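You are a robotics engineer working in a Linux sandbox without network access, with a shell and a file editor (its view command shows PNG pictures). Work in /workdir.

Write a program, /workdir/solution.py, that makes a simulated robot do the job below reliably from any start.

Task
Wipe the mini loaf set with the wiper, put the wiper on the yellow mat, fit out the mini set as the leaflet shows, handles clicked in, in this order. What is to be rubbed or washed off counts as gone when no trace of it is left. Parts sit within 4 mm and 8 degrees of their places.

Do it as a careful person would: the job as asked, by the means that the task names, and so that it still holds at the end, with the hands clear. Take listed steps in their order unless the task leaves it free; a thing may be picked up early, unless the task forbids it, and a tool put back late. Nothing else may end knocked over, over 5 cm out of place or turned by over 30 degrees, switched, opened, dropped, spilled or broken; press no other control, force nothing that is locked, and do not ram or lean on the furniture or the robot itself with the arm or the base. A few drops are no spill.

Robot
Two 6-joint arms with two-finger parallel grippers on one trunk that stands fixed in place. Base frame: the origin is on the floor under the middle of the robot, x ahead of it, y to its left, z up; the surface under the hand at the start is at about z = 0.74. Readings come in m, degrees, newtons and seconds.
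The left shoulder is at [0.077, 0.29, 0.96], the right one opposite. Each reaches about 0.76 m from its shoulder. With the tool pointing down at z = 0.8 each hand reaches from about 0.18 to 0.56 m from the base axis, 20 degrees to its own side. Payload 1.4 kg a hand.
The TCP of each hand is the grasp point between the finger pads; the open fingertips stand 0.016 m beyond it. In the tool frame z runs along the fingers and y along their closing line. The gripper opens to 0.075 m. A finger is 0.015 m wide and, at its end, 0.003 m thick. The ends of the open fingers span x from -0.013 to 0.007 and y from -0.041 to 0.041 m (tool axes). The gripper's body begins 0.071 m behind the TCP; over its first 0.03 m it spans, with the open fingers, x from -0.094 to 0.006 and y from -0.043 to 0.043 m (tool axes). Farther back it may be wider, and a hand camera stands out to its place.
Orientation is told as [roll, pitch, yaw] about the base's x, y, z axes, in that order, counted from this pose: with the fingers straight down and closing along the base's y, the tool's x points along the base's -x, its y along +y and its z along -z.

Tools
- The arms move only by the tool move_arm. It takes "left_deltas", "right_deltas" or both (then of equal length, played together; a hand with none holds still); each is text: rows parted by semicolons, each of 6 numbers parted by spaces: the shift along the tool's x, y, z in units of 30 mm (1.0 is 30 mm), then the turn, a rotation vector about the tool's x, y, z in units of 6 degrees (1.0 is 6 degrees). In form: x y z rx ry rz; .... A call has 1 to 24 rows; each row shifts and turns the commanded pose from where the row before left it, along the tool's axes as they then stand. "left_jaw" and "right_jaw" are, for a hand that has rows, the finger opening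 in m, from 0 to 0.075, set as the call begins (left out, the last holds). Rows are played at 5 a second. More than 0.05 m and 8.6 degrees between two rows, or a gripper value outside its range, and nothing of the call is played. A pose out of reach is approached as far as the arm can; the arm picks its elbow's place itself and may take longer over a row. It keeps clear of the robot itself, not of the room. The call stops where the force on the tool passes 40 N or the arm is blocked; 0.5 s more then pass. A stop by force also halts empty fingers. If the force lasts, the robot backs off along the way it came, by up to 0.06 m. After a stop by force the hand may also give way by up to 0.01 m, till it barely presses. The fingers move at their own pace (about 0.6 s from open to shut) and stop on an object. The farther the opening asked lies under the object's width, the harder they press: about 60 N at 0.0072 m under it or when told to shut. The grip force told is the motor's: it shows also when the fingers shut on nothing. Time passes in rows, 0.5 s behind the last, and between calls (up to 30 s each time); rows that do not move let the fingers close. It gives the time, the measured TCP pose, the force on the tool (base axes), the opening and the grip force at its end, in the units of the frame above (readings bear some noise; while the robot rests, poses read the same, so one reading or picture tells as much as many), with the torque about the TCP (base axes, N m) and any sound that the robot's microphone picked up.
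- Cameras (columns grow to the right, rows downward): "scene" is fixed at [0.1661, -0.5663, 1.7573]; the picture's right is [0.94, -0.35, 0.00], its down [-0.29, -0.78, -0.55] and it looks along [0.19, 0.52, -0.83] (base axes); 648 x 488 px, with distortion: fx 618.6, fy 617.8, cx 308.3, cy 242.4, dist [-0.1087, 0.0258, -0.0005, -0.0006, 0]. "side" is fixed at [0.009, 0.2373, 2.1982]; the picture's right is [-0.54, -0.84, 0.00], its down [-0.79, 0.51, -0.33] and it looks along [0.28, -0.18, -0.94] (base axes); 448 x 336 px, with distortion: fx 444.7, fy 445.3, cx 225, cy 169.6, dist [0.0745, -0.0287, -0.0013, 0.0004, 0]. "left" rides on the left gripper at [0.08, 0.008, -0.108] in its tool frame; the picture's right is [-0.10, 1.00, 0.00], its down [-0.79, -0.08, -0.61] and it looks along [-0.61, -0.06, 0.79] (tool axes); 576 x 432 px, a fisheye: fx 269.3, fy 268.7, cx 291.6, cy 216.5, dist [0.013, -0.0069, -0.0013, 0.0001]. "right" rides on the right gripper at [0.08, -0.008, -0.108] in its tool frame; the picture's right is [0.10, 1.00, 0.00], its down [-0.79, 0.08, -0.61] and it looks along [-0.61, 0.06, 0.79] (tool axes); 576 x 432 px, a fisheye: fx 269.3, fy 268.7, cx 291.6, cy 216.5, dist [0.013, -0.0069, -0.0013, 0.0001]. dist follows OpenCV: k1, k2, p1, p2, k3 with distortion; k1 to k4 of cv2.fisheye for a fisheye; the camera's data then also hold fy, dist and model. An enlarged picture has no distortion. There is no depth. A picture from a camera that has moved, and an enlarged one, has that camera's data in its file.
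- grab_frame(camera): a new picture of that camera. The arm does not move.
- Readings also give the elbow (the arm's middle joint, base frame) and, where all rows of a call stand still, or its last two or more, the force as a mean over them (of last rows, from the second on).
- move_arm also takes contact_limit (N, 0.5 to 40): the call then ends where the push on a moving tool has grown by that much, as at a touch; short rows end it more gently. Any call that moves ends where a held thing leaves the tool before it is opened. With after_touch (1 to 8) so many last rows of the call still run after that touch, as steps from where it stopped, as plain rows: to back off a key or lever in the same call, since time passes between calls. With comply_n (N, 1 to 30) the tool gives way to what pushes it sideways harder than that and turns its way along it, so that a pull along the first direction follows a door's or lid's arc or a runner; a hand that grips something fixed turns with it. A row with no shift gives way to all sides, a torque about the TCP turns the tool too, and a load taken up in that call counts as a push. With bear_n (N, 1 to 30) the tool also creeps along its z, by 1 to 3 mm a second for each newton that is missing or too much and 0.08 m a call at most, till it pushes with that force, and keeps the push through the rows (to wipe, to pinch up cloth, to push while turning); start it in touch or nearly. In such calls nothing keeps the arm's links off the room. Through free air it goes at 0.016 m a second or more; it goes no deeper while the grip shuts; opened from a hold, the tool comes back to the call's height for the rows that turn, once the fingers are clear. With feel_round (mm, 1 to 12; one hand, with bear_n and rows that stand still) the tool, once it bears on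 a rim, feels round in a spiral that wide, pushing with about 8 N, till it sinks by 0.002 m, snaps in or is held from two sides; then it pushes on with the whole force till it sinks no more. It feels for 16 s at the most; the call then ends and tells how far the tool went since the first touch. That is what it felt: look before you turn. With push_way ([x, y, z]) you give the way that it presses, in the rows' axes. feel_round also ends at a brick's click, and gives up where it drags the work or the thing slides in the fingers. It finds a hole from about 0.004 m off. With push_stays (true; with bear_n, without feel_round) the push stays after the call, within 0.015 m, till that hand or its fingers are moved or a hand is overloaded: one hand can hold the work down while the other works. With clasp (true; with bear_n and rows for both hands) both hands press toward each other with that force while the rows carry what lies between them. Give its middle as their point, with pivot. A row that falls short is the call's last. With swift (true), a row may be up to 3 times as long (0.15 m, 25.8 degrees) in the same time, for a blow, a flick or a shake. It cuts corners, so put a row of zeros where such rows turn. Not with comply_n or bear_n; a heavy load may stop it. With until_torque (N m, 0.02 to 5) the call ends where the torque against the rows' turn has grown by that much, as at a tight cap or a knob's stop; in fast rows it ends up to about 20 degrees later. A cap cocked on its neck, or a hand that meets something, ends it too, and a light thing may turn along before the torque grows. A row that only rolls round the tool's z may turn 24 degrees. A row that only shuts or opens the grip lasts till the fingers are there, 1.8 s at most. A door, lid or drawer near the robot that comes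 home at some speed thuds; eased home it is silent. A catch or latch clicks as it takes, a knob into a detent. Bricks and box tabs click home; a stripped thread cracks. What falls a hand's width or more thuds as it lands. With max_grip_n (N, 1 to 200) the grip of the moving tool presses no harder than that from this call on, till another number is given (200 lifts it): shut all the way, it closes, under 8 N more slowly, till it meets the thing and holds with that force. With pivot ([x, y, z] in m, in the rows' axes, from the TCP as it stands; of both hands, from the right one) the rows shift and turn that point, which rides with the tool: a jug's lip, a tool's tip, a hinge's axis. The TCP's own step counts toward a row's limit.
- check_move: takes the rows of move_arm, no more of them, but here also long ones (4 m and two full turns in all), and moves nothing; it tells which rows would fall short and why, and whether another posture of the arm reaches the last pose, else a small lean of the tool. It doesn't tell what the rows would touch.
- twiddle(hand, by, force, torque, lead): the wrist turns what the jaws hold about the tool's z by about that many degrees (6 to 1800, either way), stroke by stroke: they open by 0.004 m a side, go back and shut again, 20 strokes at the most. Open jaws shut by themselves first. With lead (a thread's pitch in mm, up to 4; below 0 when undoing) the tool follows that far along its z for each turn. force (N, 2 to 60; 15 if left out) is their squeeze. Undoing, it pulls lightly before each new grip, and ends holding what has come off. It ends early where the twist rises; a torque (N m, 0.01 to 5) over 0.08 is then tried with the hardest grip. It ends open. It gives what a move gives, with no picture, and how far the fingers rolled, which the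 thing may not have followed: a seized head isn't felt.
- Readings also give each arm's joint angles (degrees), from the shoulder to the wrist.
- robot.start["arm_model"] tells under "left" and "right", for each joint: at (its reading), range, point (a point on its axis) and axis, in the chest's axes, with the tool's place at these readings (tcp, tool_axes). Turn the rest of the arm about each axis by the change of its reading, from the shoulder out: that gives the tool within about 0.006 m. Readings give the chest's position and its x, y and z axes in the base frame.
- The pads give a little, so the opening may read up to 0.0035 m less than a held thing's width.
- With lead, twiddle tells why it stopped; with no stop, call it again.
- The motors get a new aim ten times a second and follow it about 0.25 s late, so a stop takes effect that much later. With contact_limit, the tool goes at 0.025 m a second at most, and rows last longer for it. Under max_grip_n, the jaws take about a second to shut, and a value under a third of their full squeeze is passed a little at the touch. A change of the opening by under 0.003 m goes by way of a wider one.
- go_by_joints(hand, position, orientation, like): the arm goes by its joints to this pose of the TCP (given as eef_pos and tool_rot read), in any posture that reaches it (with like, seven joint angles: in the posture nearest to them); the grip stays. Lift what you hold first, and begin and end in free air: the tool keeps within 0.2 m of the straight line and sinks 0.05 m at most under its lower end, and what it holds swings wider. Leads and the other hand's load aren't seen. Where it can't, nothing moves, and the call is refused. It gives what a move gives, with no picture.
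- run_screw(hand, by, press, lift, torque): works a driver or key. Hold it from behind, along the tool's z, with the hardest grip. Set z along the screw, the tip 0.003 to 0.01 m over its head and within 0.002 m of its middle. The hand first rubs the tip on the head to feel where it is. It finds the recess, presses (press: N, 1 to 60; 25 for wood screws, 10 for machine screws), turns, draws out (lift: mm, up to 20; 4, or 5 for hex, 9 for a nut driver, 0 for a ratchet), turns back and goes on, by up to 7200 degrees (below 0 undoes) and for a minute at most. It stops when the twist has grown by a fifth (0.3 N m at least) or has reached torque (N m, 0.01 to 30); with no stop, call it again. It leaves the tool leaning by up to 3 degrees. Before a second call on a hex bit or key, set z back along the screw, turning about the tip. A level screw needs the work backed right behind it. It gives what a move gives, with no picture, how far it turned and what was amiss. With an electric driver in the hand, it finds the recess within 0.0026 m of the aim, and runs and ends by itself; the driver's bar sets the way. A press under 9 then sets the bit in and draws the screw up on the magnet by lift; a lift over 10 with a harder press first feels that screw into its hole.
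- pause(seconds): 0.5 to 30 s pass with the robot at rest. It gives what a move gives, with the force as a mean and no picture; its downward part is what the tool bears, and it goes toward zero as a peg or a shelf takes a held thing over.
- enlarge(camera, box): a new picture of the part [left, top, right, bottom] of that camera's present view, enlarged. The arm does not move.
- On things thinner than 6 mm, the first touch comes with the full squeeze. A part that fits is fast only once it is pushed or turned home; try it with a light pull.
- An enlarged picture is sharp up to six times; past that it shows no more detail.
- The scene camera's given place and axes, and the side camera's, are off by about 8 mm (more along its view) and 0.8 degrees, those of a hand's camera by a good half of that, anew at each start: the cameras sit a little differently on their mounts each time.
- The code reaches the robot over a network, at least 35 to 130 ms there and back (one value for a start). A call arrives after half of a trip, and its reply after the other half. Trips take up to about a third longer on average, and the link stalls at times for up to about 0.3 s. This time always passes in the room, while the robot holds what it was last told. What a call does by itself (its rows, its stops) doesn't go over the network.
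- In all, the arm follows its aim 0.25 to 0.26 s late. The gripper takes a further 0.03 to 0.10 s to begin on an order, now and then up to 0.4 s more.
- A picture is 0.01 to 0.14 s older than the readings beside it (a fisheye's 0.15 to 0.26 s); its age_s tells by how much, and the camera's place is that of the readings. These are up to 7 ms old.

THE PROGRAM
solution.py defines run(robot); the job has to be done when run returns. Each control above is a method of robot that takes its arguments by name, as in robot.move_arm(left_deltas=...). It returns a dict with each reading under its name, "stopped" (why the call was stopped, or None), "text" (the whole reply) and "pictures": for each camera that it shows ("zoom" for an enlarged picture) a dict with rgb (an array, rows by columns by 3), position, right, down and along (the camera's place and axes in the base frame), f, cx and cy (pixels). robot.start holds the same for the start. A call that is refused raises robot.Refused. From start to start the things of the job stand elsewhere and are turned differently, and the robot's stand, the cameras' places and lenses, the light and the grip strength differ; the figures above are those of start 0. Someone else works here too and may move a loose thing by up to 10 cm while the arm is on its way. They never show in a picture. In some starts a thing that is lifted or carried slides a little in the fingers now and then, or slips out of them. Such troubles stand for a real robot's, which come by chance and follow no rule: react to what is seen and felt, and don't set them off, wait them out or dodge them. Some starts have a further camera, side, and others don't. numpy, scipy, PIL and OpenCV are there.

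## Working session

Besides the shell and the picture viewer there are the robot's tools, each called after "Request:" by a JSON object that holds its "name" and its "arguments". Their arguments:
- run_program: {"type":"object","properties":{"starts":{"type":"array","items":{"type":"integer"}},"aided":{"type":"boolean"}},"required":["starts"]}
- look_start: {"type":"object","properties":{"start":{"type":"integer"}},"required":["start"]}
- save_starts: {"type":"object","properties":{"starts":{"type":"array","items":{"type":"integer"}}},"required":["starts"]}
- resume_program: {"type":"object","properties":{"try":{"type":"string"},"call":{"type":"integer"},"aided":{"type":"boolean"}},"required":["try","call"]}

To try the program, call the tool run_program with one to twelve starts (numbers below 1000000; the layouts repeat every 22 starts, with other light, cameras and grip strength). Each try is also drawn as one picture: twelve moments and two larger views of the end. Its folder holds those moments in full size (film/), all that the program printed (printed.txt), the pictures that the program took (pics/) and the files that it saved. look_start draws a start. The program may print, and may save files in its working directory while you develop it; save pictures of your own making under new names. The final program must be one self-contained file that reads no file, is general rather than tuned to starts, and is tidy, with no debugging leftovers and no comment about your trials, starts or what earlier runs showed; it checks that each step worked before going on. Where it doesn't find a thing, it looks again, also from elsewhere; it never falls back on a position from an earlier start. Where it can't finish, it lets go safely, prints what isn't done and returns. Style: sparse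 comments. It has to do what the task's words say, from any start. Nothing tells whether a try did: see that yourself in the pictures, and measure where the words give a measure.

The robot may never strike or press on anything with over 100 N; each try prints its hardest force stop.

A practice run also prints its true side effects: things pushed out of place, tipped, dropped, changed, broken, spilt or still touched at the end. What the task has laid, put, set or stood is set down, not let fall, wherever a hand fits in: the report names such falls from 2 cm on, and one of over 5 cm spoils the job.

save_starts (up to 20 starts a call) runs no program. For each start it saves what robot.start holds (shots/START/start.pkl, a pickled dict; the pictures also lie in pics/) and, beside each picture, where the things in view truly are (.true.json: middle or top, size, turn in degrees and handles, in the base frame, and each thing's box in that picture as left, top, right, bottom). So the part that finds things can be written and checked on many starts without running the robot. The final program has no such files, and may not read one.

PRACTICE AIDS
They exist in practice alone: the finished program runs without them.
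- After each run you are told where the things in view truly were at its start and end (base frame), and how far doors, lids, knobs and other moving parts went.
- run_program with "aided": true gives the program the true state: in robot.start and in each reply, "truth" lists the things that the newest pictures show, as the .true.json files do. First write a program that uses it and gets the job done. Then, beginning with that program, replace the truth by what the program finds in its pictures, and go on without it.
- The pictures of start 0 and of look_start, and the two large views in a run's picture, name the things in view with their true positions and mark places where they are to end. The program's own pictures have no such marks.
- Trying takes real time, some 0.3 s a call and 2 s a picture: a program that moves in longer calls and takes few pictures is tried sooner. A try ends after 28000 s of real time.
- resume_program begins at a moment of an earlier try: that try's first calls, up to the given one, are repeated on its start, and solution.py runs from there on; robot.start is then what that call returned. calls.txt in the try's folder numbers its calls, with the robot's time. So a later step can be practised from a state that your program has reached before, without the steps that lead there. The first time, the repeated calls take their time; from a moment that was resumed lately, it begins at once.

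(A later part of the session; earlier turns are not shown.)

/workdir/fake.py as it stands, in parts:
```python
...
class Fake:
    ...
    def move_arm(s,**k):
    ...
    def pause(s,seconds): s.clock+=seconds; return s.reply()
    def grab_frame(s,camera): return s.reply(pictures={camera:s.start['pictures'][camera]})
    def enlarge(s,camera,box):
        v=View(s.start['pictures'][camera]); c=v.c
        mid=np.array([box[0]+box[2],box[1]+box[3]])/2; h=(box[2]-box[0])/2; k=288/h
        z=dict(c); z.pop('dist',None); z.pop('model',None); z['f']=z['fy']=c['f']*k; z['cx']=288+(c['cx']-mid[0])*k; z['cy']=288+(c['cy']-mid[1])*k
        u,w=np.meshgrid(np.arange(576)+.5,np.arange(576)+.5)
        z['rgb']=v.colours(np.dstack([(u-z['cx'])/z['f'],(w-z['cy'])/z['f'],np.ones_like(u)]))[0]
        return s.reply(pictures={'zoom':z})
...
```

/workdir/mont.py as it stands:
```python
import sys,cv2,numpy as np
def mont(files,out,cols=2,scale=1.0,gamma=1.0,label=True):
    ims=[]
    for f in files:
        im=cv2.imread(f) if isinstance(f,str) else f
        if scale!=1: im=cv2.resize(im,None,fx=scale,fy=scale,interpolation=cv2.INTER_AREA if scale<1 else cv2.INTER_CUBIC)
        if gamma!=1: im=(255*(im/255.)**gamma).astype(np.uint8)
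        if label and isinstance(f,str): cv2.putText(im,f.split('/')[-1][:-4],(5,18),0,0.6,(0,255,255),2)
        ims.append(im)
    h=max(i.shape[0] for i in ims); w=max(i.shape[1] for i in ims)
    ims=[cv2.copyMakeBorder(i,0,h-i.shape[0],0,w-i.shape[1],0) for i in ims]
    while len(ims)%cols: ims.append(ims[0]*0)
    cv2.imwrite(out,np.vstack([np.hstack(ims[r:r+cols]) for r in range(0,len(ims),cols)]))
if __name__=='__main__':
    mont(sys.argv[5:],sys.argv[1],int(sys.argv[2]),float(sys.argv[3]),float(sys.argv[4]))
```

Request:
{"name": "run_program", "arguments": {"starts": [44,45,46,47,48,49,50,51,52,53,54,55]}}

```text
start 44: the program ran to its end; ended at 1039 s after 586 calls; force stops 0; side effects: none; picture: runs/023_start44/film.png
truly, at the start (base frame, m): wiper middle [0.384, -0.266, 0.751]; mini loaf set middle [0.54, 0.01, 0.772], turned -90.0 degrees; yellow mat top [0.385, -0.268, 0.744], turned -90.0 degrees; pierced false floor middle [0.332, 0.114, 0.752], turned -90.0 degrees; tin divider middle [0.522, -0.224, 0.764], turned -90.0 degrees; mini sliding lid middle [0.335, 0.29, 0.755], turned -164.0 degrees; pierced false floor middle [0.342, 0.006, 0.752], turned -101.0 degrees; tin divider middle [0.56, -0.224, 0.764], turned -90.0 degrees; mini sliding lid middle [0.471, 0.281, 0.755], turned 170.0 degrees; pierced false floor middle [0.356, -0.094, 0.752], turned -86.0 degrees; tin divider middle [0.598, -0.224, 0.764], turned -90.0 degrees; mini sliding lid middle [0.647, 0.319, 0.755], turned -114.0 degrees; carrying handle middle [0.56, -0.294, 0.778], turned -90.0 degrees; carrying handle middle [0.56, -0.336, 0.778], turned -90.0 degrees; five-hole plate middle [0.385, -0.485, 0.748], turned -65.0 degrees; red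 spacer middle [0.325, -0.615, 0.752], turned 180.0 degrees
truly, at the end (base frame, m): wiper middle [0.395, -0.27, 0.753]; mini loaf set middle [0.542, 0.01, 0.772], turned -90.0 degrees; yellow mat top [0.385, -0.268, 0.744], turned -90.0 degrees; pierced false floor middle [0.541, -0.086, 0.76], turned -90.0 degrees; tin divider middle [0.541, 0.108, 0.775], turned -90.0 degrees; mini sliding lid middle [0.541, 0.011, 0.805], turned -90.0 degrees; pierced false floor middle [0.54, 0.01, 0.76], turned -90.0 degrees; tin divider middle [0.54, 0.009, 0.775], turned -89.0 degrees; mini sliding lid middle [0.541, 0.109, 0.805], turned -90.0 degrees; pierced false floor middle [0.542, 0.107, 0.76], turned -90.0 degrees; tin divider middle [0.541, -0.088, 0.775], turned -90.0 degrees; mini sliding lid middle [0.541, -0.087, 0.805], turned -90.0 degrees; carrying handle middle [0.541, -0.142, 0.798], turned -90.0 degrees; carrying handle middle [0.542, 0.162, 0.798], turned -90.0 degrees; red spacer middle [0.325, -0.615, 0.752], turned 180.0 degrees; five-hole plate middle [0.385, -0.485, 0.748], turned -65.0 degrees

start 45: the program ran to its end; ended at 967 s after 538 calls; force stops 0; side effects: none; picture: runs/023_start45/film.png
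truly, at the start (base frame, m): wiper middle [0.384, -0.216, 0.751]; mini loaf set middle [0.54, 0.06, 0.772], turned -90.0 degrees; yellow mat top [0.385, -0.218, 0.744], turned -90.0 degrees; pierced false floor middle [0.354, 0.171, 0.752], turned -86.0 degrees; tin divider middle [0.522, -0.174, 0.764], turned -90.0 degrees; mini sliding lid middle [0.324, 0.307, 0.755], turned -176.0 degrees; pierced false floor middle [0.361, 0.059, 0.752], turned -96.0 degrees; tin divider middle [0.56, -0.174, 0.764], turned -90.0 degrees; mini sliding lid middle [0.452, 0.339, 0.755], turned 179.0 degrees; pierced false floor middle [0.339, -0.039, 0.752], turned -89.0 degrees; tin divider middle [0.598, -0.174, 0.764], turned -90.0 degrees; mini sliding lid middle [0.658, 0.372, 0.755], turned 179.0 degrees; carrying handle middle [0.56, -0.244, 0.778], turned -90.0 degrees; carrying handle middle [0.56, -0.286, 0.778], turned -90.0 degrees; red spacer middle [0.325, -0.565, 0.752], turned 180.0 degrees; five-hole plate middle [0.385, -0.435, 0.748], turned -65.0 degrees
truly, at the end (base frame, m): wiper middle [0.387, -0.212, 0.758]; mini loaf set middle [0.541, 0.06, 0.772], turned -90.0 degrees; yellow mat top [0.385, -0.218, 0.744], turned -90.0 degrees; pierced false floor middle [0.54, 0.158, 0.76], turned -90.0 degrees; tin divider middle [0.54, 0.157, 0.775], turned -90.0 degrees; mini sliding lid middle [0.541, 0.06, 0.805], turned -90.0 degrees; pierced false floor middle [0.54, 0.059, 0.76], turned -90.0 degrees; tin divider middle [0.539, 0.061, 0.775], turned -90.0 degrees; mini sliding lid middle [0.541, 0.158, 0.805], turned -90.0 degrees; pierced false floor middle [0.541, -0.037, 0.76], turned -91.0 degrees; tin divider middle [0.541, -0.037, 0.775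], turned -90.0 degrees; mini sliding lid middle [0.54, -0.037, 0.805], turned -90.0 degrees; carrying handle middle [0.541, -0.092, 0.798], turned -90.0 degrees; carrying handle middle [0.542, 0.212, 0.798], turned -90.0 degrees; red spacer middle [0.325, -0.565, 0.752], turned 180.0 degrees; short silver post middle [0.37, -0.625, 0.771], turned 180.0 degrees

start 46: the program ran to its end; ended at 1012 s after 557 calls; force stops 0; side effects: none; picture: runs/023_start46/film.png
truly, at the start (base frame, m): wiper middle [0.384, -0.216, 0.751]; mini loaf set middle [0.54, 0.06, 0.772], turned -90.0 degrees; yellow mat top [0.385, -0.218, 0.744], turned -90.0 degrees; pierced false floor middle [0.344, 0.152, 0.752], turned -89.0 degrees; tin divider middle [0.522, -0.174, 0.764], turned -90.0 degrees; mini sliding lid middle [0.338, 0.292, 0.755], turned -177.0 degrees; pierced false floor middle [0.36, 0.054, 0.752], turned -99.0 degrees; tin divider middle [0.56, -0.174, 0.764], turned -90.0 degrees; mini sliding lid middle [0.456, 0.331, 0.755], turned -175.0 degrees; pierced false floor middle [0.35, -0.044, 0.752], turned 86.0 degrees; tin divider middle [0.598, -0.174, 0.764], turned -90.0 degrees; mini sliding lid middle [0.709, 0.344, 0.755], turned 80.0 degrees; carrying handle middle [0.56, -0.244, 0.778], turned -90.0 degrees; carrying handle middle [0.56, -0.286, 0.778], turned -90.0 degrees; red spacer middle [0.325, -0.565, 0.752], turned -180.0 degrees; five-hole plate middle [0.385, -0.435, 0.748], turned -65.0 degrees
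truly, at the end (base frame, m): wiper middle [0.38, -0.22, 0.759]; mini loaf set middle [0.541, 0.058, 0.772], turned -90.0 degrees; yellow mat top [0.385, -0.218, 0.744], turned -90.0 degrees; pierced false floor middle [0.543, -0.039, 0.76], turned -90.0 degrees; tin divider middle [0.543, 0.155, 0.775], turned -90.0 degrees; mini sliding lid middle [0.541, 0.058, 0.805], turned -90.0 degrees; pierced false floor middle [0.541, 0.059, 0.76], turned -89.0 degrees; tin divider middle [0.54, 0.058, 0.775], turned -89.0 degrees; mini sliding lid middle [0.541, 0.156, 0.805], turned -90.0 degrees; pierced false floor middle [0.542, 0.156, 0.76], turned 90.0 degrees; tin divider middle [0.544, -0.04, 0.775], turned -90.0 degrees; mini sliding lid middle [0.541, -0.04, 0.805], turned -90.0 degrees; carrying handle middle [0.542, -0.094, 0.798], turned -90.0 degrees; carrying handle middle [0.541, 0.21, 0.798], turned -90.0 degrees; red spacer middle [0.325, -0.565, 0.752], turned -180.0 degrees; short silver post middle [0.37, -0.625, 0.771], turned -180.0 degrees

start 47: the program ran to its end; ended at 1002 s after 555 calls; force stops 0; side effects: none; picture: runs/023_start47/film.png
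truly, at the start (base frame, m): wiper middle [0.384, -0.216, 0.751]; mini loaf set middle [0.54, 0.06, 0.772], turned -90.0 degrees; yellow mat top [0.385, -0.218, 0.744], turned -90.0 degrees; pierced false floor middle [0.352, 0.152, 0.752], turned -85.0 degrees; tin divider middle [0.522, -0.174, 0.764], turned -90.0 degrees; mini sliding lid middle [0.328, 0.311, 0.755], turned -15.0 degrees; pierced false floor middle [0.354, 0.051, 0.752], turned -88.0 degrees; tin divider middle [0.56, -0.174, 0.764], turned -90.0 degrees; mini sliding lid middle [0.458, 0.345, 0.755], turned -174.0 degrees; pierced false floor middle [0.354, -0.04, 0.752], turned -83.0 degrees; tin divider middle [0.598, -0.174, 0.764], turned -90.0 degrees; mini sliding lid middle [0.571, 0.331, 0.755], turned 177.0 degrees; carrying handle middle [0.56, -0.244, 0.778], turned -90.0 degrees; carrying handle middle [0.56, -0.286, 0.778], turned -90.0 degrees; red spacer middle [0.325, -0.565, 0.752], turned 180.0 degrees; five-hole plate middle [0.385, -0.435, 0.748], turned -65.0 degrees
truly, at the end (base frame, m): wiper middle [0.376, -0.206, 0.754]; mini loaf set middle [0.541, 0.06, 0.772], turned -90.0 degrees; yellow mat top [0.385, -0.218, 0.744], turned -90.0 degrees; mini sliding lid middle [0.541, 0.158, 0.805], turned -90.0 degrees; pierced false floor middle [0.54, 0.157, 0.76], turned -90.0 degrees; mini sliding lid middle [0.541, 0.06, 0.805], turned -90.0 degrees; tin divider middle [0.539, -0.036, 0.775], turned -90.0 degrees; mini sliding lid middle [0.541, -0.037, 0.805], turned -90.0 degrees; carrying handle middle [0.542, -0.092, 0.798], turned -90.0 degrees; carrying handle middle [0.541, 0.212, 0.798], turned -90.0 degrees; red spacer middle [0.325, -0.565, 0.752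], turned 180.0 degrees; short silver post middle [0.37, -0.625, 0.771], turned 180.0 degrees; five-hole plate middle [0.385, -0.435, 0.748], turned -65.0 degrees; plain silver cup middle [0.318, -0.8, 0.753], turned 180.0 degrees; fluted gold cup middle [0.394, -0.8, 0.753], turned 180.0 degrees; plain silver cup middle [0.318, -0.875, 0.753], turned -167.0 degrees

start 48: the program ran to its end; ended at 1041 s after 449 calls; force stops 0; side effects: none; picture: runs/023_start48/film.png
truly, at the start (base frame, m): wiper middle [0.384, -0.266, 0.751]; mini loaf set middle [0.54, 0.01, 0.772], turned -90.0 degrees; yellow mat top [0.385, -0.268, 0.744], turned -90.0 degrees; pierced false floor middle [0.343, 0.106, 0.752], turned -95.0 degrees; tin divider middle [0.522, -0.224, 0.764], turned -90.0 degrees; mini sliding lid middle [0.342, 0.256, 0.755], turned 174.0 degrees; pierced false floor middle [0.336, 0.023, 0.752], turned -91.0 degrees; tin divider middle [0.56, -0.224, 0.764], turned -90.0 degrees; mini sliding lid middle [0.465, 0.285, 0.755], turned 174.0 degrees; pierced false floor middle [0.352, -0.066, 0.752], turned -87.0 degrees; tin divider middle [0.598, -0.224, 0.764], turned -90.0 degrees; mini sliding lid middle [0.581, 0.284, 0.755], turned -176.0 degrees; carrying handle middle [0.56, -0.294, 0.778], turned -90.0 degrees; carrying handle middle [0.56, -0.336, 0.778], turned -90.0 degrees; five-hole plate middle [0.385, -0.485, 0.748], turned -65.0 degrees; red spacer middle [0.325, -0.615, 0.752], turned 180.0 degrees
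truly, at the end (base frame, m): wiper middle [0.395, -0.244, 0.778]; mini loaf set middle [0.394, -0.191, 0.77], turned 104.0 degrees; yellow mat top [0.385, -0.268, 0.744], turned -90.0 degrees; pierced false floor middle [0.542, 0.013, 0.758], turned -89.0 degrees; tin divider middle [0.54, 0.108, 0.772], turned -90.0 degrees; mini sliding lid middle [0.357, 0.012, 0.78], turned -106.0 degrees; pierced false floor middle [0.538, -0.089, 0.758], turned -90.0 degrees; tin divider middle [0.542, 0.009, 0.772], turned -89.0 degrees; mini sliding lid middle [0.465, 0.285, 0.755], turned 174.0 degrees; pierced false floor middle [0.54, 0.108, 0.758], turned -90.0 degrees; tin divider middle [0.539, -0.095, 0.772], turned -90.0 degrees; mini sliding lid middle [0.581, 0.284, 0.755], turned -176.0 degrees; carrying handle middle [0.561, -0.293, 0.778], turned -90.0 degrees; carrying handle middle [0.56, -0.336, 0.778], turned -90.0 degrees; red spacer middle [0.325, -0.615, 0.752], turned 180.0 degrees; five-hole plate middle [0.385, -0.485, 0.748], turned -65.0 degrees
Stopped: a lid does not go to its place. Not done: the lids; the handles; the last check.

start 49: the program ran to its end; ended at 966 s after 520 calls; force stops 0; side effects: none; picture: runs/023_start49/film.png
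truly, at the start (base frame, m): wiper middle [0.384, -0.266, 0.751]; mini loaf set middle [0.54, 0.01, 0.772], turned -90.0 degrees; yellow mat top [0.385, -0.268, 0.744], turned -90.0 degrees; pierced false floor middle [0.347, 0.115, 0.752], turned 89.0 degrees; tin divider middle [0.522, -0.224, 0.764], turned -90.0 degrees; mini sliding lid middle [0.343, 0.293, 0.755], turned -173.0 degrees; pierced false floor middle [0.344, 0.038, 0.752], turned -90.0 degrees; tin divider middle [0.56, -0.224, 0.764], turned -90.0 degrees; mini sliding lid middle [0.458, 0.302, 0.755], turned -175.0 degrees; pierced false floor middle [0.357, -0.106, 0.754], turned 58.0 degrees; tin divider middle [0.598, -0.224, 0.764], turned -90.0 degrees; mini sliding lid middle [0.65, 0.269, 0.755], turned 73.0 degrees; carrying handle middle [0.56, -0.294, 0.778], turned -90.0 degrees; carrying handle middle [0.56, -0.336, 0.778], turned -90.0 degrees; five-hole plate middle [0.385, -0.485, 0.748], turned -65.0 degrees; red spacer middle [0.325, -0.615, 0.752], turned 180.0 degrees
truly, at the end (base frame, m): wiper middle [0.396, -0.264, 0.753]; mini loaf set middle [0.541, 0.009, 0.772], turned -90.0 degrees; yellow mat top [0.385, -0.268, 0.744], turned -90.0 degrees; pierced false floor middle [0.541, 0.106, 0.76], turned 90.0 degrees; tin divider middle [0.54, 0.105, 0.775], turned -90.0 degrees; mini sliding lid middle [0.54, 0.107, 0.805], turned -90.0 degrees; pierced false floor middle [0.541, 0.01, 0.76], turned -90.0 degrees; tin divider middle [0.54, 0.01, 0.775], turned -90.0 degrees; mini sliding lid middle [0.541, 0.009, 0.805], turned -90.0 degrees; pierced false floor middle [0.54, -0.089, 0.76], turned 90.0 degrees; tin divider middle [0.539, -0.088, 0.775], turned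 -90.0 degrees; mini sliding lid middle [0.541, -0.09, 0.805], turned -90.0 degrees; carrying handle middle [0.541, -0.143, 0.798], turned -90.0 degrees; carrying handle middle [0.541, 0.161, 0.798], turned -90.0 degrees; red spacer middle [0.325, -0.615, 0.752], turned 180.0 degrees; five-hole plate middle [0.385, -0.485, 0.748], turned -65.0 degrees

start 50: the program ran to its end; ended at 922 s after 521 calls; force stops 0; side effects: none; picture: runs/023_start50/film.png
truly, at the start (base frame, m): wiper middle [0.384, -0.166, 0.751]; mini loaf set middle [0.54, 0.11, 0.772], turned -90.0 degrees; yellow mat top [0.385, -0.168, 0.744], turned -90.0 degrees; pierced false floor middle [0.355, 0.211, 0.752], turned -94.0 degrees; tin divider middle [0.522, -0.124, 0.764], turned -90.0 degrees; mini sliding lid middle [0.335, 0.35, 0.755], turned 169.0 degrees; pierced false floor middle [0.362, 0.118, 0.752], turned -88.0 degrees; tin divider middle [0.56, -0.124, 0.764], turned -90.0 degrees; mini sliding lid middle [0.465, 0.389, 0.755], turned 174.0 degrees; pierced false floor middle [0.346, 0.016, 0.752], turned -92.0 degrees; tin divider middle [0.598, -0.124, 0.764], turned -90.0 degrees; mini sliding lid middle [0.574, 0.386, 0.755], turned -180.0 degrees; carrying handle middle [0.56, -0.194, 0.778], turned -90.0 degrees; carrying handle middle [0.56, -0.236, 0.778], turned -90.0 degrees; red spacer middle [0.325, -0.515, 0.752], turned 180.0 degrees; five-hole plate middle [0.385, -0.385, 0.748], turned -65.0 degrees
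truly, at the end (base frame, m): wiper middle [0.391, -0.174, 0.758]; mini loaf set middle [0.542, 0.108, 0.772], turned -90.0 degrees; yellow mat top [0.385, -0.168, 0.744], turned -90.0 degrees; mini sliding lid middle [0.541, 0.206, 0.805], turned -90.0 degrees; mini sliding lid middle [0.541, 0.108, 0.805], turned -90.0 degrees; pierced false floor middle [0.543, 0.205, 0.76], turned -90.0 degrees; tin divider middle [0.542, 0.01, 0.775], turned -90.0 degrees; mini sliding lid middle [0.541, 0.011, 0.805], turned -90.0 degrees; carrying handle middle [0.542, 0.26, 0.798], turned -90.0 degrees; carrying handle middle [0.542, -0.044, 0.798], turned -90.0 degrees; red spacer middle [0.325, -0.515, 0.752], turned 180.0 degrees; short silver post middle [0.37, -0.575, 0.771], turned 180.0 degrees; five-hole plate middle [0.385, -0.385, 0.748], turned -65.0 degrees; plain silver cup middle [0.318, -0.75, 0.753], turned 180.0 degrees; fluted gold cup middle [0.394, -0.75, 0.753], turned 180.0 degrees; plain silver cup middle [0.318, -0.825, 0.753], turned -167.0 degrees

start 51: the program ran to its end; ended at 970 s after 534 calls; force stops 0; side effects: none; picture: runs/023_start51/film.png
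truly, at the start (base frame, m): wiper middle [0.384, -0.216, 0.751]; mini loaf set middle [0.54, 0.06, 0.772], turned -90.0 degrees; yellow mat top [0.385, -0.218, 0.744], turned -90.0 degrees; pierced false floor middle [0.338, 0.139, 0.752], turned 95.0 degrees; tin divider middle [0.522, -0.174, 0.764], turned -90.0 degrees; mini sliding lid middle [0.325, 0.337, 0.755], turned 174.0 degrees; pierced false floor middle [0.35, 0.053, 0.752], turned -95.0 degrees; tin divider middle [0.56, -0.174, 0.764], turned -90.0 degrees; mini sliding lid middle [0.451, 0.324, 0.755], turned -172.0 degrees; pierced false floor middle [0.349, -0.036, 0.752], turned -90.0 degrees; tin divider middle [0.598, -0.174, 0.764], turned -90.0 degrees; mini sliding lid middle [0.588, 0.353, 0.755], turned -179.0 degrees; carrying handle middle [0.56, -0.244, 0.778], turned -90.0 degrees; carrying handle middle [0.56, -0.286, 0.778], turned -90.0 degrees; red spacer middle [0.325, -0.565, 0.752], turned 180.0 degrees; five-hole plate middle [0.385, -0.435, 0.748], turned -65.0 degrees
truly, at the end (base frame, m): wiper middle [0.39, -0.204, 0.753]; mini loaf set middle [0.541, 0.058, 0.772], turned -90.0 degrees; yellow mat top [0.385, -0.218, 0.744], turned -90.0 degrees; pierced false floor middle [0.541, -0.039, 0.76], turned 90.0 degrees; tin divider middle [0.543, 0.156, 0.775], turned -88.0 degrees; mini sliding lid middle [0.54, 0.156, 0.805], turned -90.0 degrees; pierced false floor middle [0.543, 0.058, 0.76], turned -90.0 degrees; tin divider middle [0.542, 0.059, 0.775], turned -90.0 degrees; mini sliding lid middle [0.54, 0.057, 0.805], turned -90.0 degrees; pierced false floor middle [0.543, 0.156, 0.76], turned -89.0 degrees; tin divider middle [0.54, -0.039, 0.775],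 turned -90.0 degrees; mini sliding lid middle [0.54, -0.039, 0.805], turned -90.0 degrees; carrying handle middle [0.542, -0.094, 0.798], turned -90.0 degrees; carrying handle middle [0.541, 0.21, 0.798], turned -90.0 degrees; red spacer middle [0.325, -0.565, 0.752], turned 180.0 degrees; short silver post middle [0.37, -0.625, 0.771], turned 180.0 degrees

start 52: the program ran to its end; ended at 910 s after 506 calls; force stops 0; side effects: none; picture: runs/023_start52/film.png
truly, at the start (base frame, m): wiper middle [0.384, -0.216, 0.751]; mini loaf set middle [0.54, 0.06, 0.772], turned -90.0 degrees; yellow mat top [0.385, -0.218, 0.744], turned -90.0 degrees; pierced false floor middle [0.344, 0.151, 0.752], turned -100.0 degrees; tin divider middle [0.522, -0.174, 0.764], turned -90.0 degrees; mini sliding lid middle [0.32, 0.308, 0.755], turned -8.0 degrees; pierced false floor middle [0.36, 0.047, 0.752], turned -88.0 degrees; tin divider middle [0.56, -0.174, 0.764], turned -90.0 degrees; mini sliding lid middle [0.433, 0.333, 0.755], turned -178.0 degrees; pierced false floor middle [0.357, -0.048, 0.752], turned -88.0 degrees; tin divider middle [0.598, -0.174, 0.764], turned -90.0 degrees; mini sliding lid middle [0.662, 0.378, 0.755], turned -79.0 degrees; carrying handle middle [0.56, -0.244, 0.778], turned -90.0 degrees; carrying handle middle [0.56, -0.286, 0.778], turned -90.0 degrees; red spacer middle [0.325, -0.565, 0.752], turned 180.0 degrees; five-hole plate middle [0.385, -0.435, 0.748], turned -65.0 degrees
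truly, at the end (base frame, m): wiper middle [0.392, -0.204, 0.756]; mini loaf set middle [0.541, 0.059, 0.772], turned -90.0 degrees; yellow mat top [0.385, -0.218, 0.744], turned -90.0 degrees; pierced false floor middle [0.541, 0.156, 0.76], turned -90.0 degrees; tin divider middle [0.542, 0.156, 0.775], turned -90.0 degrees; mini sliding lid middle [0.54, 0.156, 0.805], turned -90.0 degrees; pierced false floor middle [0.543, 0.06, 0.76], turned -90.0 degrees; tin divider middle [0.542, 0.06, 0.775], turned -90.0 degrees; mini sliding lid middle [0.54, 0.058, 0.805], turned -90.0 degrees; pierced false floor middle [0.542, -0.039, 0.76], turned -90.0 degrees; tin divider middle [0.542, -0.038, 0.775], turned -91.0 degrees; mini sliding lid middle [0.541, -0.04, 0.805], turned -90.0 degrees; carrying handle middle [0.542, -0.093, 0.798], turned -90.0 degrees; carrying handle middle [0.54, 0.211, 0.798], turned -90.0 degrees; red spacer middle [0.325, -0.565, 0.752], turned 180.0 degrees; short silver post middle [0.37, -0.625, 0.771], turned 180.0 degrees

start 53: the program ran to its end; ended at 925 s after 474 calls; force stops 0; side effects: none; picture: runs/023_start53/film.png
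truly, at the start (base frame, m): wiper middle [0.384, -0.166, 0.751]; mini loaf set middle [0.54, 0.11, 0.772], turned -90.0 degrees; yellow mat top [0.385, -0.168, 0.744], turned -90.0 degrees; pierced false floor middle [0.36, 0.223, 0.752], turned -91.0 degrees; tin divider middle [0.522, -0.124, 0.764], turned -90.0 degrees; mini sliding lid middle [0.304, 0.361, 0.755], turned 176.0 degrees; pierced false floor middle [0.358, 0.13, 0.752], turned -95.0 degrees; tin divider middle [0.56, -0.124, 0.764], turned -90.0 degrees; mini sliding lid middle [0.425, 0.396, 0.755], turned -180.0 degrees; pierced false floor middle [0.348, -0.007, 0.754], turned 124.0 degrees; tin divider middle [0.598, -0.124, 0.764], turned -90.0 degrees; mini sliding lid middle [0.692, 0.405, 0.755], turned 108.0 degrees; carrying handle middle [0.56, -0.194, 0.778], turned -90.0 degrees; carrying handle middle [0.56, -0.236, 0.778], turned -90.0 degrees; red spacer middle [0.325, -0.515, 0.752], turned 180.0 degrees; five-hole plate middle [0.385, -0.385, 0.748], turned -65.0 degrees
truly, at the end (base frame, m): wiper middle [0.383, -0.179, 0.757]; mini loaf set middle [0.542, 0.108, 0.772], turned -90.0 degrees; yellow mat top [0.385, -0.168, 0.744], turned -90.0 degrees; pierced false floor middle [0.541, 0.205, 0.76], turned -90.0 degrees; tin divider middle [0.541, 0.205, 0.775], turned -89.0 degrees; mini sliding lid middle [0.541, 0.107, 0.805], turned -90.0 degrees; tin divider middle [0.541, 0.108, 0.775], turned -90.0 degrees; mini sliding lid middle [0.54, 0.206, 0.805], turned -90.0 degrees; pierced false floor middle [0.542, 0.01, 0.76], turned 90.0 degrees; tin divider middle [0.543, 0.009, 0.775], turned -90.0 degrees; mini sliding lid middle [0.541, 0.009, 0.805], turned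 -90.0 degrees; carrying handle middle [0.519, -0.344, 0.745], turned -148.0 degrees; carrying handle middle [0.56, -0.236, 0.778], turned -90.0 degrees; red spacer middle [0.325, -0.515, 0.752], turned 180.0 degrees; short silver post middle [0.37, -0.575, 0.771], turned 180.0 degrees; five-hole plate middle [0.385, -0.385, 0.748], turned -65.0 degrees
Stopped: a handle does not go to its place. Not done: the handles; the last check.

start 54: the program ran to its end; ended at 945 s after 496 calls; force stops 0; side effects: none; picture: runs/023_start54/film.png
truly, at the start (base frame, m): wiper middle [0.384, -0.216, 0.751]; mini loaf set middle [0.54, 0.06, 0.772], turned -90.0 degrees; yellow mat top [0.385, -0.218, 0.744], turned -90.0 degrees; pierced false floor middle [0.362, 0.168, 0.752], turned -87.0 degrees; tin divider middle [0.522, -0.174, 0.764], turned -90.0 degrees; mini sliding lid middle [0.33, 0.353, 0.755], turned 176.0 degrees; pierced false floor middle [0.359, 0.077, 0.752], turned -79.0 degrees; tin divider middle [0.56, -0.174, 0.764], turned -90.0 degrees; mini sliding lid middle [0.448, 0.325, 0.755], turned -174.0 degrees; pierced false floor middle [0.346, -0.026, 0.752], turned -85.0 degrees; tin divider middle [0.598, -0.174, 0.764], turned -90.0 degrees; mini sliding lid middle [0.564, 0.34, 0.755], turned -175.0 degrees; carrying handle middle [0.56, -0.244, 0.778], turned -90.0 degrees; carrying handle middle [0.56, -0.286, 0.778], turned -90.0 degrees; red spacer middle [0.325, -0.565, 0.752], turned 180.0 degrees; five-hole plate middle [0.385, -0.435, 0.748], turned -65.0 degrees
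truly, at the end (base frame, m): wiper middle [0.386, -0.199, 0.761]; mini loaf set middle [0.542, 0.058, 0.772], turned -90.0 degrees; yellow mat top [0.385, -0.218, 0.744], turned -90.0 degrees; pierced false floor middle [0.541, -0.04, 0.76], turned -90.0 degrees; tin divider middle [0.541, 0.156, 0.775], turned -90.0 degrees; mini sliding lid middle [0.541, -0.039, 0.805], turned -90.0 degrees; pierced false floor middle [0.542, 0.058, 0.76], turned -90.0 degrees; tin divider middle [0.541, 0.059, 0.775], turned -90.0 degrees; mini sliding lid middle [0.541, 0.156, 0.805], turned -90.0 degrees; pierced false floor middle [0.542, 0.155, 0.76], turned -90.0 degrees; tin divider middle [0.541, -0.039, 0.775], turned -90.0 degrees; mini sliding lid middle [0.541, 0.057, 0.805], turned -90.0 degrees; carrying handle middle [0.56, -0.249, 0.778], turned -90.0 degrees; carrying handle middle [0.552, -0.422, 0.745], turned 99.0 degrees; red spacer middle [0.325, -0.565, 0.752], turned 180.0 degrees; short silver post middle [0.37, -0.625, 0.771], turned 180.0 degrees
Stopped: a handle does not go to its place. Not done: the handles; the last check.

start 55: the program ran to its end; ended at 899 s after 519 calls; force stops 1, the hardest at 52 N; side effects: none; picture: runs/023_start55/film.png
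truly, at the start (base frame, m): wiper middle [0.384, -0.116, 0.751]; mini loaf set middle [0.54, 0.16, 0.772], turned -90.0 degrees; yellow mat top [0.385, -0.118, 0.744], turned -90.0 degrees; pierced false floor middle [0.367, 0.255, 0.752], turned -92.0 degrees; tin divider middle [0.522, -0.074, 0.764], turned -90.0 degrees; mini sliding lid middle [0.316, 0.433, 0.755], turned 178.0 degrees; pierced false floor middle [0.329, 0.161, 0.752], turned 98.0 degrees; tin divider middle [0.56, -0.074, 0.764], turned -90.0 degrees; mini sliding lid middle [0.462, 0.421, 0.755], turned 178.0 degrees; pierced false floor middle [0.357, 0.044, 0.752], turned -90.0 degrees; tin divider middle [0.598, -0.074, 0.764], turned -90.0 degrees; mini sliding lid middle [0.578, 0.446, 0.755], turned 178.0 degrees; carrying handle middle [0.56, -0.144, 0.778], turned -90.0 degrees; carrying handle middle [0.56, -0.186, 0.778], turned -90.0 degrees; red spacer middle [0.325, -0.465, 0.752], turned 180.0 degrees; short silver post middle [0.37, -0.525, 0.771], turned 180.0 degrees
truly, at the end (base frame, m): wiper middle [0.393, -0.106, 0.759]; mini loaf set middle [0.542, 0.158, 0.772], turned -90.0 degrees; yellow mat top [0.385, -0.118, 0.744], turned -90.0 degrees; pierced false floor middle [0.54, 0.059, 0.76], turned -90.0 degrees; tin divider middle [0.542, 0.255, 0.775], turned -90.0 degrees; mini sliding lid middle [0.541, 0.255, 0.805], turned -90.0 degrees; pierced false floor middle [0.542, 0.156, 0.76], turned 90.0 degrees; mini sliding lid middle [0.541, 0.157, 0.805], turned -90.0 degrees; pierced false floor middle [0.543, 0.254, 0.76], turned -90.0 degrees; tin divider middle [0.539, 0.059, 0.775], turned -90.0 degrees; mini sliding lid middle [0.541, 0.059, 0.805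], turned -90.0 degrees; carrying handle middle [0.542, 0.31, 0.798], turned -90.0 degrees; carrying handle middle [0.542, 0.006, 0.798], turned -90.0 degrees; red spacer middle [0.325, -0.465, 0.752], turned 180.0 degrees; short silver post middle [0.37, -0.525, 0.771], turned 180.0 degrees; plain silver cup middle [0.318, -0.7, 0.753], turned 180.0 degrees
```

View /workdir/runs/023_start48/film.png

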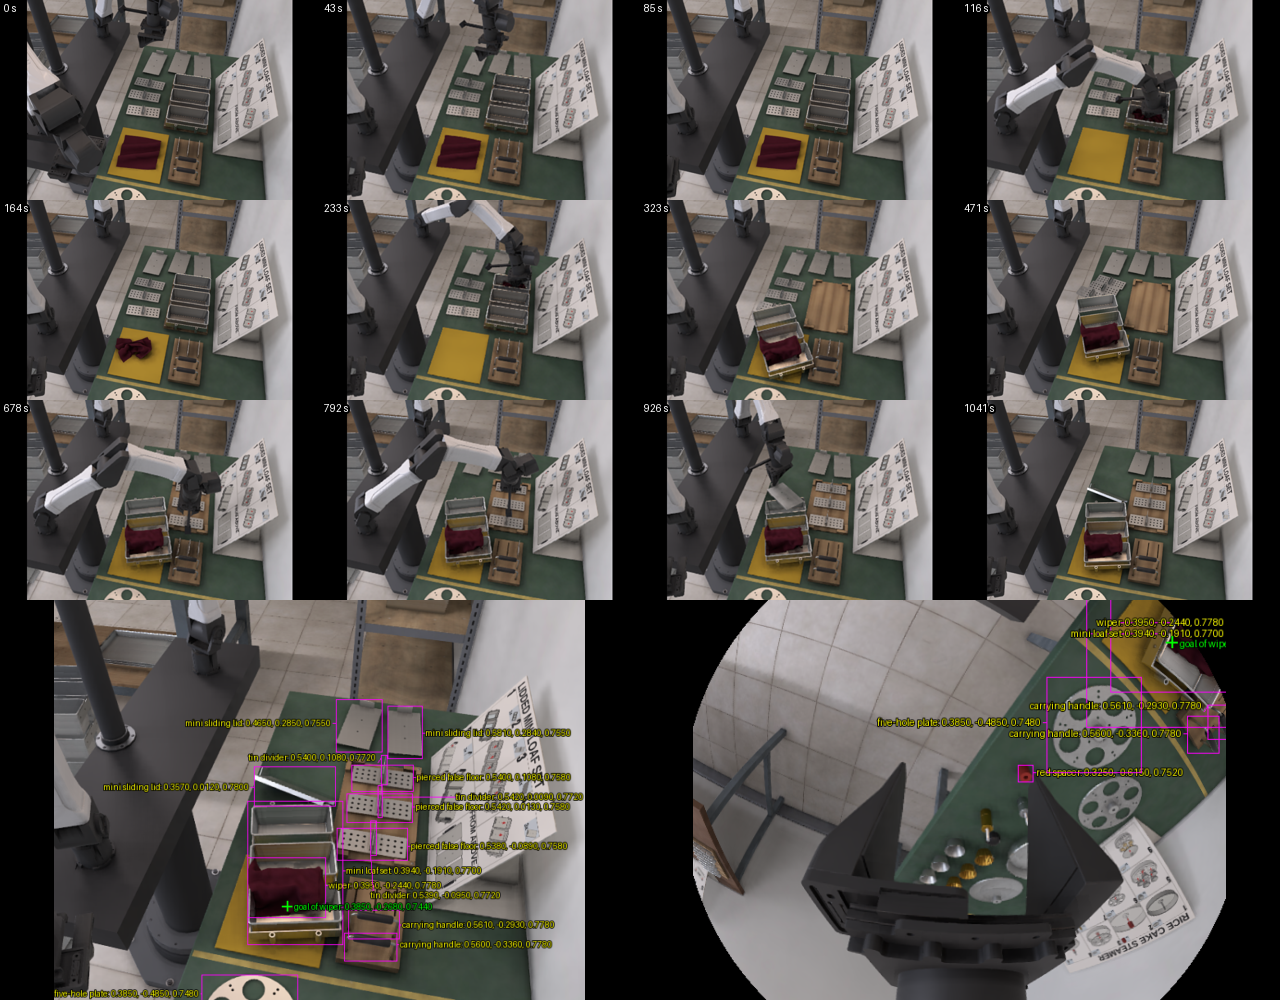

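```bash
cd /workdir; cp -r src src_run023; for s in 48 53 54 55; do echo == $s; ls runs/023_start$s; grep -vE 'grab_frame|enlarge' runs/023_start$s/calls.txt | grep -iE 'stop|heard|thud|left the' | cut -c1-200 | head; done; sed -n 1,5p runs/023_start48/calls.txt | cut -c1-250
```

```text
== 48
calls.txt
film
film.png
pics
printed.txt
solution.py
== 53
calls.txt
film
film.png
pics
printed.txt
solution.py
== 54
calls.txt
film
film.png
pics
printed.txt
solution.py
== 55
calls.txt
film
film.png
pics
printed.txt
solution.py
1 0.8 s go_by_joints
2 4.8 s move_arm
3 5.6 s go_by_joints
4 8.6 s move_arm
5 9.7 s pause
```

```bash
cd /workdir && sed -n 55,105p runs/023_start48/calls.txt | tr '\n' ';'; ls runs/023_start48/pics | grep png | head -40 | tr '\n' ' '
```

```text
55 163.0 s move_arm;56 164.1 s pause;57 164.2 s grab_frame;58 169.9 s move_arm;59 172.7 s move_arm;60 173.8 s pause;61 173.9 s grab_frame;62 175.6 s move_arm;63 176.8 s move_arm;64 183.0 s move_arm;65 185.8 s move_arm;66 193.2 s move_arm;67 194.0 s move_arm;68 196.2 s move_arm;69 201.7 s move_arm;70 207.1 s move_arm;71 212.5 s move_arm;72 214.8 s move_arm;73 220.2 s move_arm;74 225.6 s move_arm;75 231.0 s move_arm;76 233.2 s move_arm;77 235.8 s move_arm;78 240.6 s move_arm;79 242.8 s move_arm;80 248.2 s move_arm;81 253.6 s move_arm;82 259.0 s move_arm;83 261.8 s move_arm;84 267.2 s move_arm;85 272.6 s move_arm;86 278.0 s move_arm;87 280.8 s move_arm;88 283.4 s move_arm;89 287.9 s move_arm;90 289.7 s move_arm;91 291.3 s move_arm;92 293.1 s move_arm;93 298.7 s move_arm;94 301.5 s move_arm;95 302.6 s pause;96 302.6 s grab_frame;97 307.6 s move_arm;98 308.7 s pause;99 308.8 s grab_frame;100 310.1 s enlarge;101 313.8 s move_arm;102 314.9 s pause;103 315.0 s grab_frame;104 316.2 s enlarge;105 322.9 s move_arm;000_left.png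 000_right.png 000_scene.png 000_side.png 007_scene.png 008_zoom.png 010_zoom.png 011_zoom.png 012_zoom.png 014_zoom.png 015_zoom.png 017_side.png 018_zoom.png 022_left.png 026_left.png 033_right.png 037_right.png 042_scene.png 046_right.png 076_scene.png 081_left.png 125_scene.png 128_left.png 129_zoom.png 132_left.png 133_zoom.png 138_right.png 139_zoom.png 145_left.png 146_zoom.png 149_left.png 152_left.png 153_left.png 155_zoom.png 158_left.png 159_zoom.png 172_left.png 175_left.png 179_left.png 183_scene.png 
```

```bash
cd /workdir && cp solution.py tmp/final023.py && cat > solution.py <<'E'
import numpy as np
def show(r,tag):
    print(tag, r['clock'], [np.round(r[k],4).tolist() for k in ('left_eef_pos','left_wrist_force','left_torque','left_gripper_width')])
def run(robot):
    show(robot.start,'start')
    show(robot.pause(seconds=0.5),'pause')
    robot.enlarge(camera='scene',box=[230,110,490,370])
    robot.grab_frame(camera='left')
    for i in range(4):
        r=robot.move_arm(left_deltas='0.15 0 -0.5 0 0 0;0.15 0 -0.5 0 0 0'); show(r,'up')
        show(robot.pause(seconds=0.5),'pause')
        robot.enlarge(camera='scene',box=[230,110,490,370])
E
ls runs/023_start48/film
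```

```text
00_0s.png
01_43s.png
02_85s.png
03_116s.png
04_164s.png
05_233s.png
06_323s.png
07_471s.png
08_678s.png
09_792s.png
10_926s.png
11_1041s.png
```

Request:
{"name": "resume_program", "arguments": {"try": "023_start48", "call": 87}}

```text
start 48: the program ran to its end; ended at 287 s after 15 calls; force stops 0; side effects: ls rag is still touched; picture: runs/024_start48/film.png
truly, at the start (base frame, m): wiper middle [0.384, -0.266, 0.751]; mini loaf set middle [0.54, 0.01, 0.772], turned -90.0 degrees; yellow mat top [0.385, -0.268, 0.744], turned -90.0 degrees; pierced false floor middle [0.343, 0.106, 0.752], turned -95.0 degrees; tin divider middle [0.522, -0.224, 0.764], turned -90.0 degrees; mini sliding lid middle [0.342, 0.256, 0.755], turned 174.0 degrees; pierced false floor middle [0.336, 0.023, 0.752], turned -91.0 degrees; tin divider middle [0.56, -0.224, 0.764], turned -90.0 degrees; mini sliding lid middle [0.465, 0.285, 0.755], turned 174.0 degrees; pierced false floor middle [0.352, -0.066, 0.752], turned -87.0 degrees; tin divider middle [0.598, -0.224, 0.764], turned -90.0 degrees; mini sliding lid middle [0.581, 0.284, 0.755], turned -176.0 degrees; carrying handle middle [0.56, -0.294, 0.778], turned -90.0 degrees; carrying handle middle [0.56, -0.336, 0.778], turned -90.0 degrees; five-hole plate middle [0.385, -0.485, 0.748], turned -65.0 degrees; red spacer middle [0.325, -0.615, 0.752], turned 180.0 degrees
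truly, at the end (base frame, m): wiper middle [0.437, 0.017, 0.828]; mini loaf set middle [0.538, 0.012, 0.772], turned -90.0 degrees; yellow mat top [0.385, -0.268, 0.744], turned -90.0 degrees; pierced false floor middle [0.343, 0.106, 0.752], turned -95.0 degrees; tin divider middle [0.522, -0.224, 0.764], turned -90.0 degrees; mini sliding lid middle [0.342, 0.256, 0.755], turned 174.0 degrees; pierced false floor middle [0.336, 0.023, 0.752], turned -91.0 degrees; tin divider middle [0.56, -0.224, 0.764], turned -90.0 degrees; mini sliding lid middle [0.465, 0.285, 0.755], turned 174.0 degrees; pierced false floor middle [0.352, -0.066, 0.752], turned -87.0 degrees; tin divider middle [0.598, -0.224, 0.764], turned -90.0 degrees; mini sliding lid middle [0.581, 0.284, 0.755], turned -176.0 degrees; carrying handle middle [0.56, -0.294, 0.778], turned -90.0 degrees; carrying handle middle [0.56, -0.336, 0.778], turned -90.0 degrees; leaflet middle [0.749, -0.003, 0.873], turned -90.0 degrees; red spacer middle [0.325, -0.615, 0.752], turned 180.0 degrees
start 276.6 [[0.5286, 0.0024, 0.7724], [-2.2, 2.0, 3.1], [0.0, 0.01, -0.07], 0.0037]
pause 277.7 [[0.5287, 0.0022, 0.7725], [-1.9, 1.2, 3.1], [-0.04, 0.03, -0.06], 0.0037]
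up 278.9 [[0.5046, 0.0113, 0.7741], [4.5, -2.2, -0.8], [-0.01, -0.02, -0.07], 0.0037]
pause 280.0 [[0.5042, 0.0115, 0.7757], [1.3, -1.2, 0.0], [-0.02, 0.01, -0.09], 0.0037]
up 281.1 [[0.485, 0.01, 0.7998], [3.1, -1.4, -0.8], [-0.03, 0.04, -0.05], 0.0037]
pause 282.2 [[0.4849, 0.0101, 0.7996], [0.8, -0.5, -0.3], [-0.03, 0.02, -0.07], 0.0037]
up 283.3 [[0.466, 0.0087, 0.825], [2.6, -1.5, 0.2], [-0.06, -0.02, -0.08], 0.0037]
pause 284.3 [[0.466, 0.0087, 0.8247], [1.0, -0.7, -0.1], [-0.01, 0.0, -0.07], 0.0037]
up 285.4 [[0.4451, 0.0099, 0.8473], [1.7, -1.6, -0.6], [-0.06, -0.02, -0.09], 0.0037]
pause 286.5 [[0.4448, 0.0102, 0.8471], [0.7, -0.2, -0.3], [-0.02, -0.01, -0.09], 0.0037]
```

```bash
cd /workdir && cp tmp/final023.py solution.py; ls runs/024_start48/pics | grep png; cd runs/024_start48/pics; python3 /workdir/mont.py /workdir/tmp/m.png 3 0.75 0.7 $(ls *.png | grep -v '^000' | tail -6)
```

```text
118_zoom.png
119_left.png
122_zoom.png
125_zoom.png
128_zoom.png
131_zoom.png
```

View /workdir/tmp/m.png

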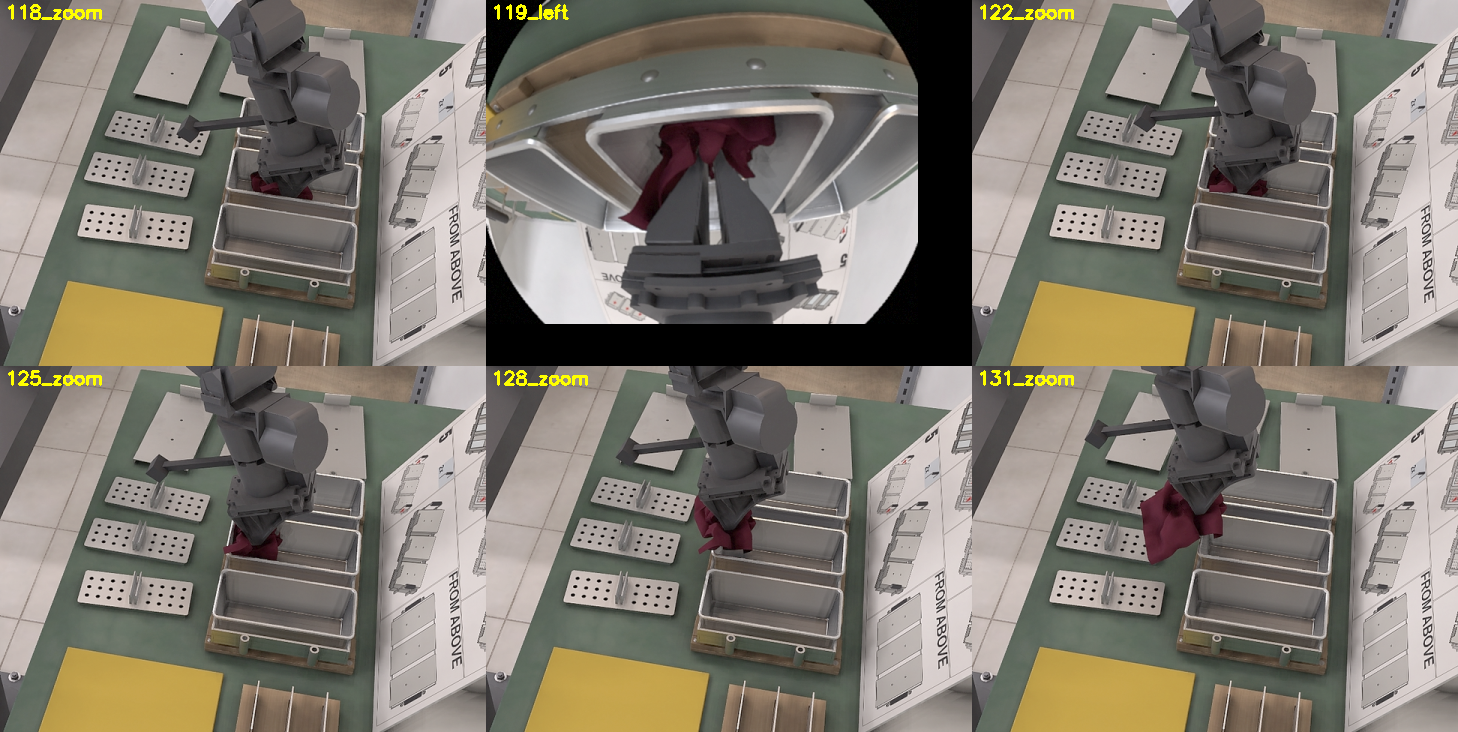

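```bash
cd /workdir && cat > solution.py <<'E'
import numpy as np
def show(r,tag):
    print(tag, r['clock'], [np.round(r[k],4).tolist() for k in ('left_eef_pos','left_wrist_force','left_torque','left_gripper_width')])
def run(robot):
    show(robot.start,'start')
    show(robot.pause(seconds=0.5),'pause')
    robot.enlarge(camera='scene',box=[200,90,490,380])
    robot.enlarge(camera='side',box=[100,40,340,280])
    robot.grab_frame(camera='left')
E
```

```text
(no output)
```

Request:
{"name": "resume_program", "arguments": {"try": "023_start48", "call": 88}}

```text
start 48: the program ran to its end; ended at 281 s after 4 calls; force stops 0; side effects: ls rag is still touched; picture: runs/025_start48/film.png
truly, at the start (base frame, m): wiper middle [0.384, -0.266, 0.751]; mini loaf set middle [0.54, 0.01, 0.772], turned -90.0 degrees; yellow mat top [0.385, -0.268, 0.744], turned -90.0 degrees; pierced false floor middle [0.343, 0.106, 0.752], turned -95.0 degrees; tin divider middle [0.522, -0.224, 0.764], turned -90.0 degrees; mini sliding lid middle [0.342, 0.256, 0.755], turned 174.0 degrees; pierced false floor middle [0.336, 0.023, 0.752], turned -91.0 degrees; tin divider middle [0.56, -0.224, 0.764], turned -90.0 degrees; mini sliding lid middle [0.465, 0.285, 0.755], turned 174.0 degrees; pierced false floor middle [0.352, -0.066, 0.752], turned -87.0 degrees; tin divider middle [0.598, -0.224, 0.764], turned -90.0 degrees; mini sliding lid middle [0.581, 0.284, 0.755], turned -176.0 degrees; carrying handle middle [0.56, -0.294, 0.778], turned -90.0 degrees; carrying handle middle [0.56, -0.336, 0.778], turned -90.0 degrees; five-hole plate middle [0.385, -0.485, 0.748], turned -65.0 degrees; red spacer middle [0.325, -0.615, 0.752],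 turned 180.0 degrees
truly, at the end (base frame, m): wiper middle [0.513, 0.011, 0.875]; mini loaf set middle [0.538, 0.012, 0.772], turned -90.0 degrees; yellow mat top [0.385, -0.268, 0.744], turned -90.0 degrees; pierced false floor middle [0.343, 0.106, 0.752], turned -95.0 degrees; tin divider middle [0.522, -0.224, 0.764], turned -90.0 degrees; mini sliding lid middle [0.342, 0.256, 0.755], turned 174.0 degrees; pierced false floor middle [0.336, 0.023, 0.752], turned -91.0 degrees; tin divider middle [0.56, -0.224, 0.764], turned -90.0 degrees; mini sliding lid middle [0.465, 0.285, 0.755], turned 174.0 degrees; pierced false floor middle [0.352, -0.066, 0.752], turned -87.0 degrees; tin divider middle [0.598, -0.224, 0.764], turned -90.0 degrees; mini sliding lid middle [0.581, 0.284, 0.755], turned -176.0 degrees; carrying handle middle [0.56, -0.294, 0.778], turned -90.0 degrees; carrying handle middle [0.56, -0.336, 0.778], turned -90.0 degrees; leaflet middle [0.749, -0.003, 0.873], turned -90.0 degrees; red spacer middle [0.325, -0.615, 0.752], turned 180.0 degrees
start 279.2 [[0.5222, 0.0059, 0.8902], [-3.7, 3.6, -0.6], [-0.03, -0.06, -0.07], 0.0037]
pause 280.3 [[0.5222, 0.0059, 0.8904], [-2.1, 2.0, -0.7], [-0.05, -0.01, -0.06], 0.0037]
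```

```bash
cd /workdir && cp tmp/final023.py solution.py; cd runs/025_start48/pics; python3 /workdir/mont.py /workdir/tmp/m.png 3 0.85 0.7 $(ls *.png | grep -v '^000' | tail -3) /workdir/runs/023_start48/pics/125_scene.png /workdir/runs/023_start48/pics/128_left.png
```

```text
(no output)
```

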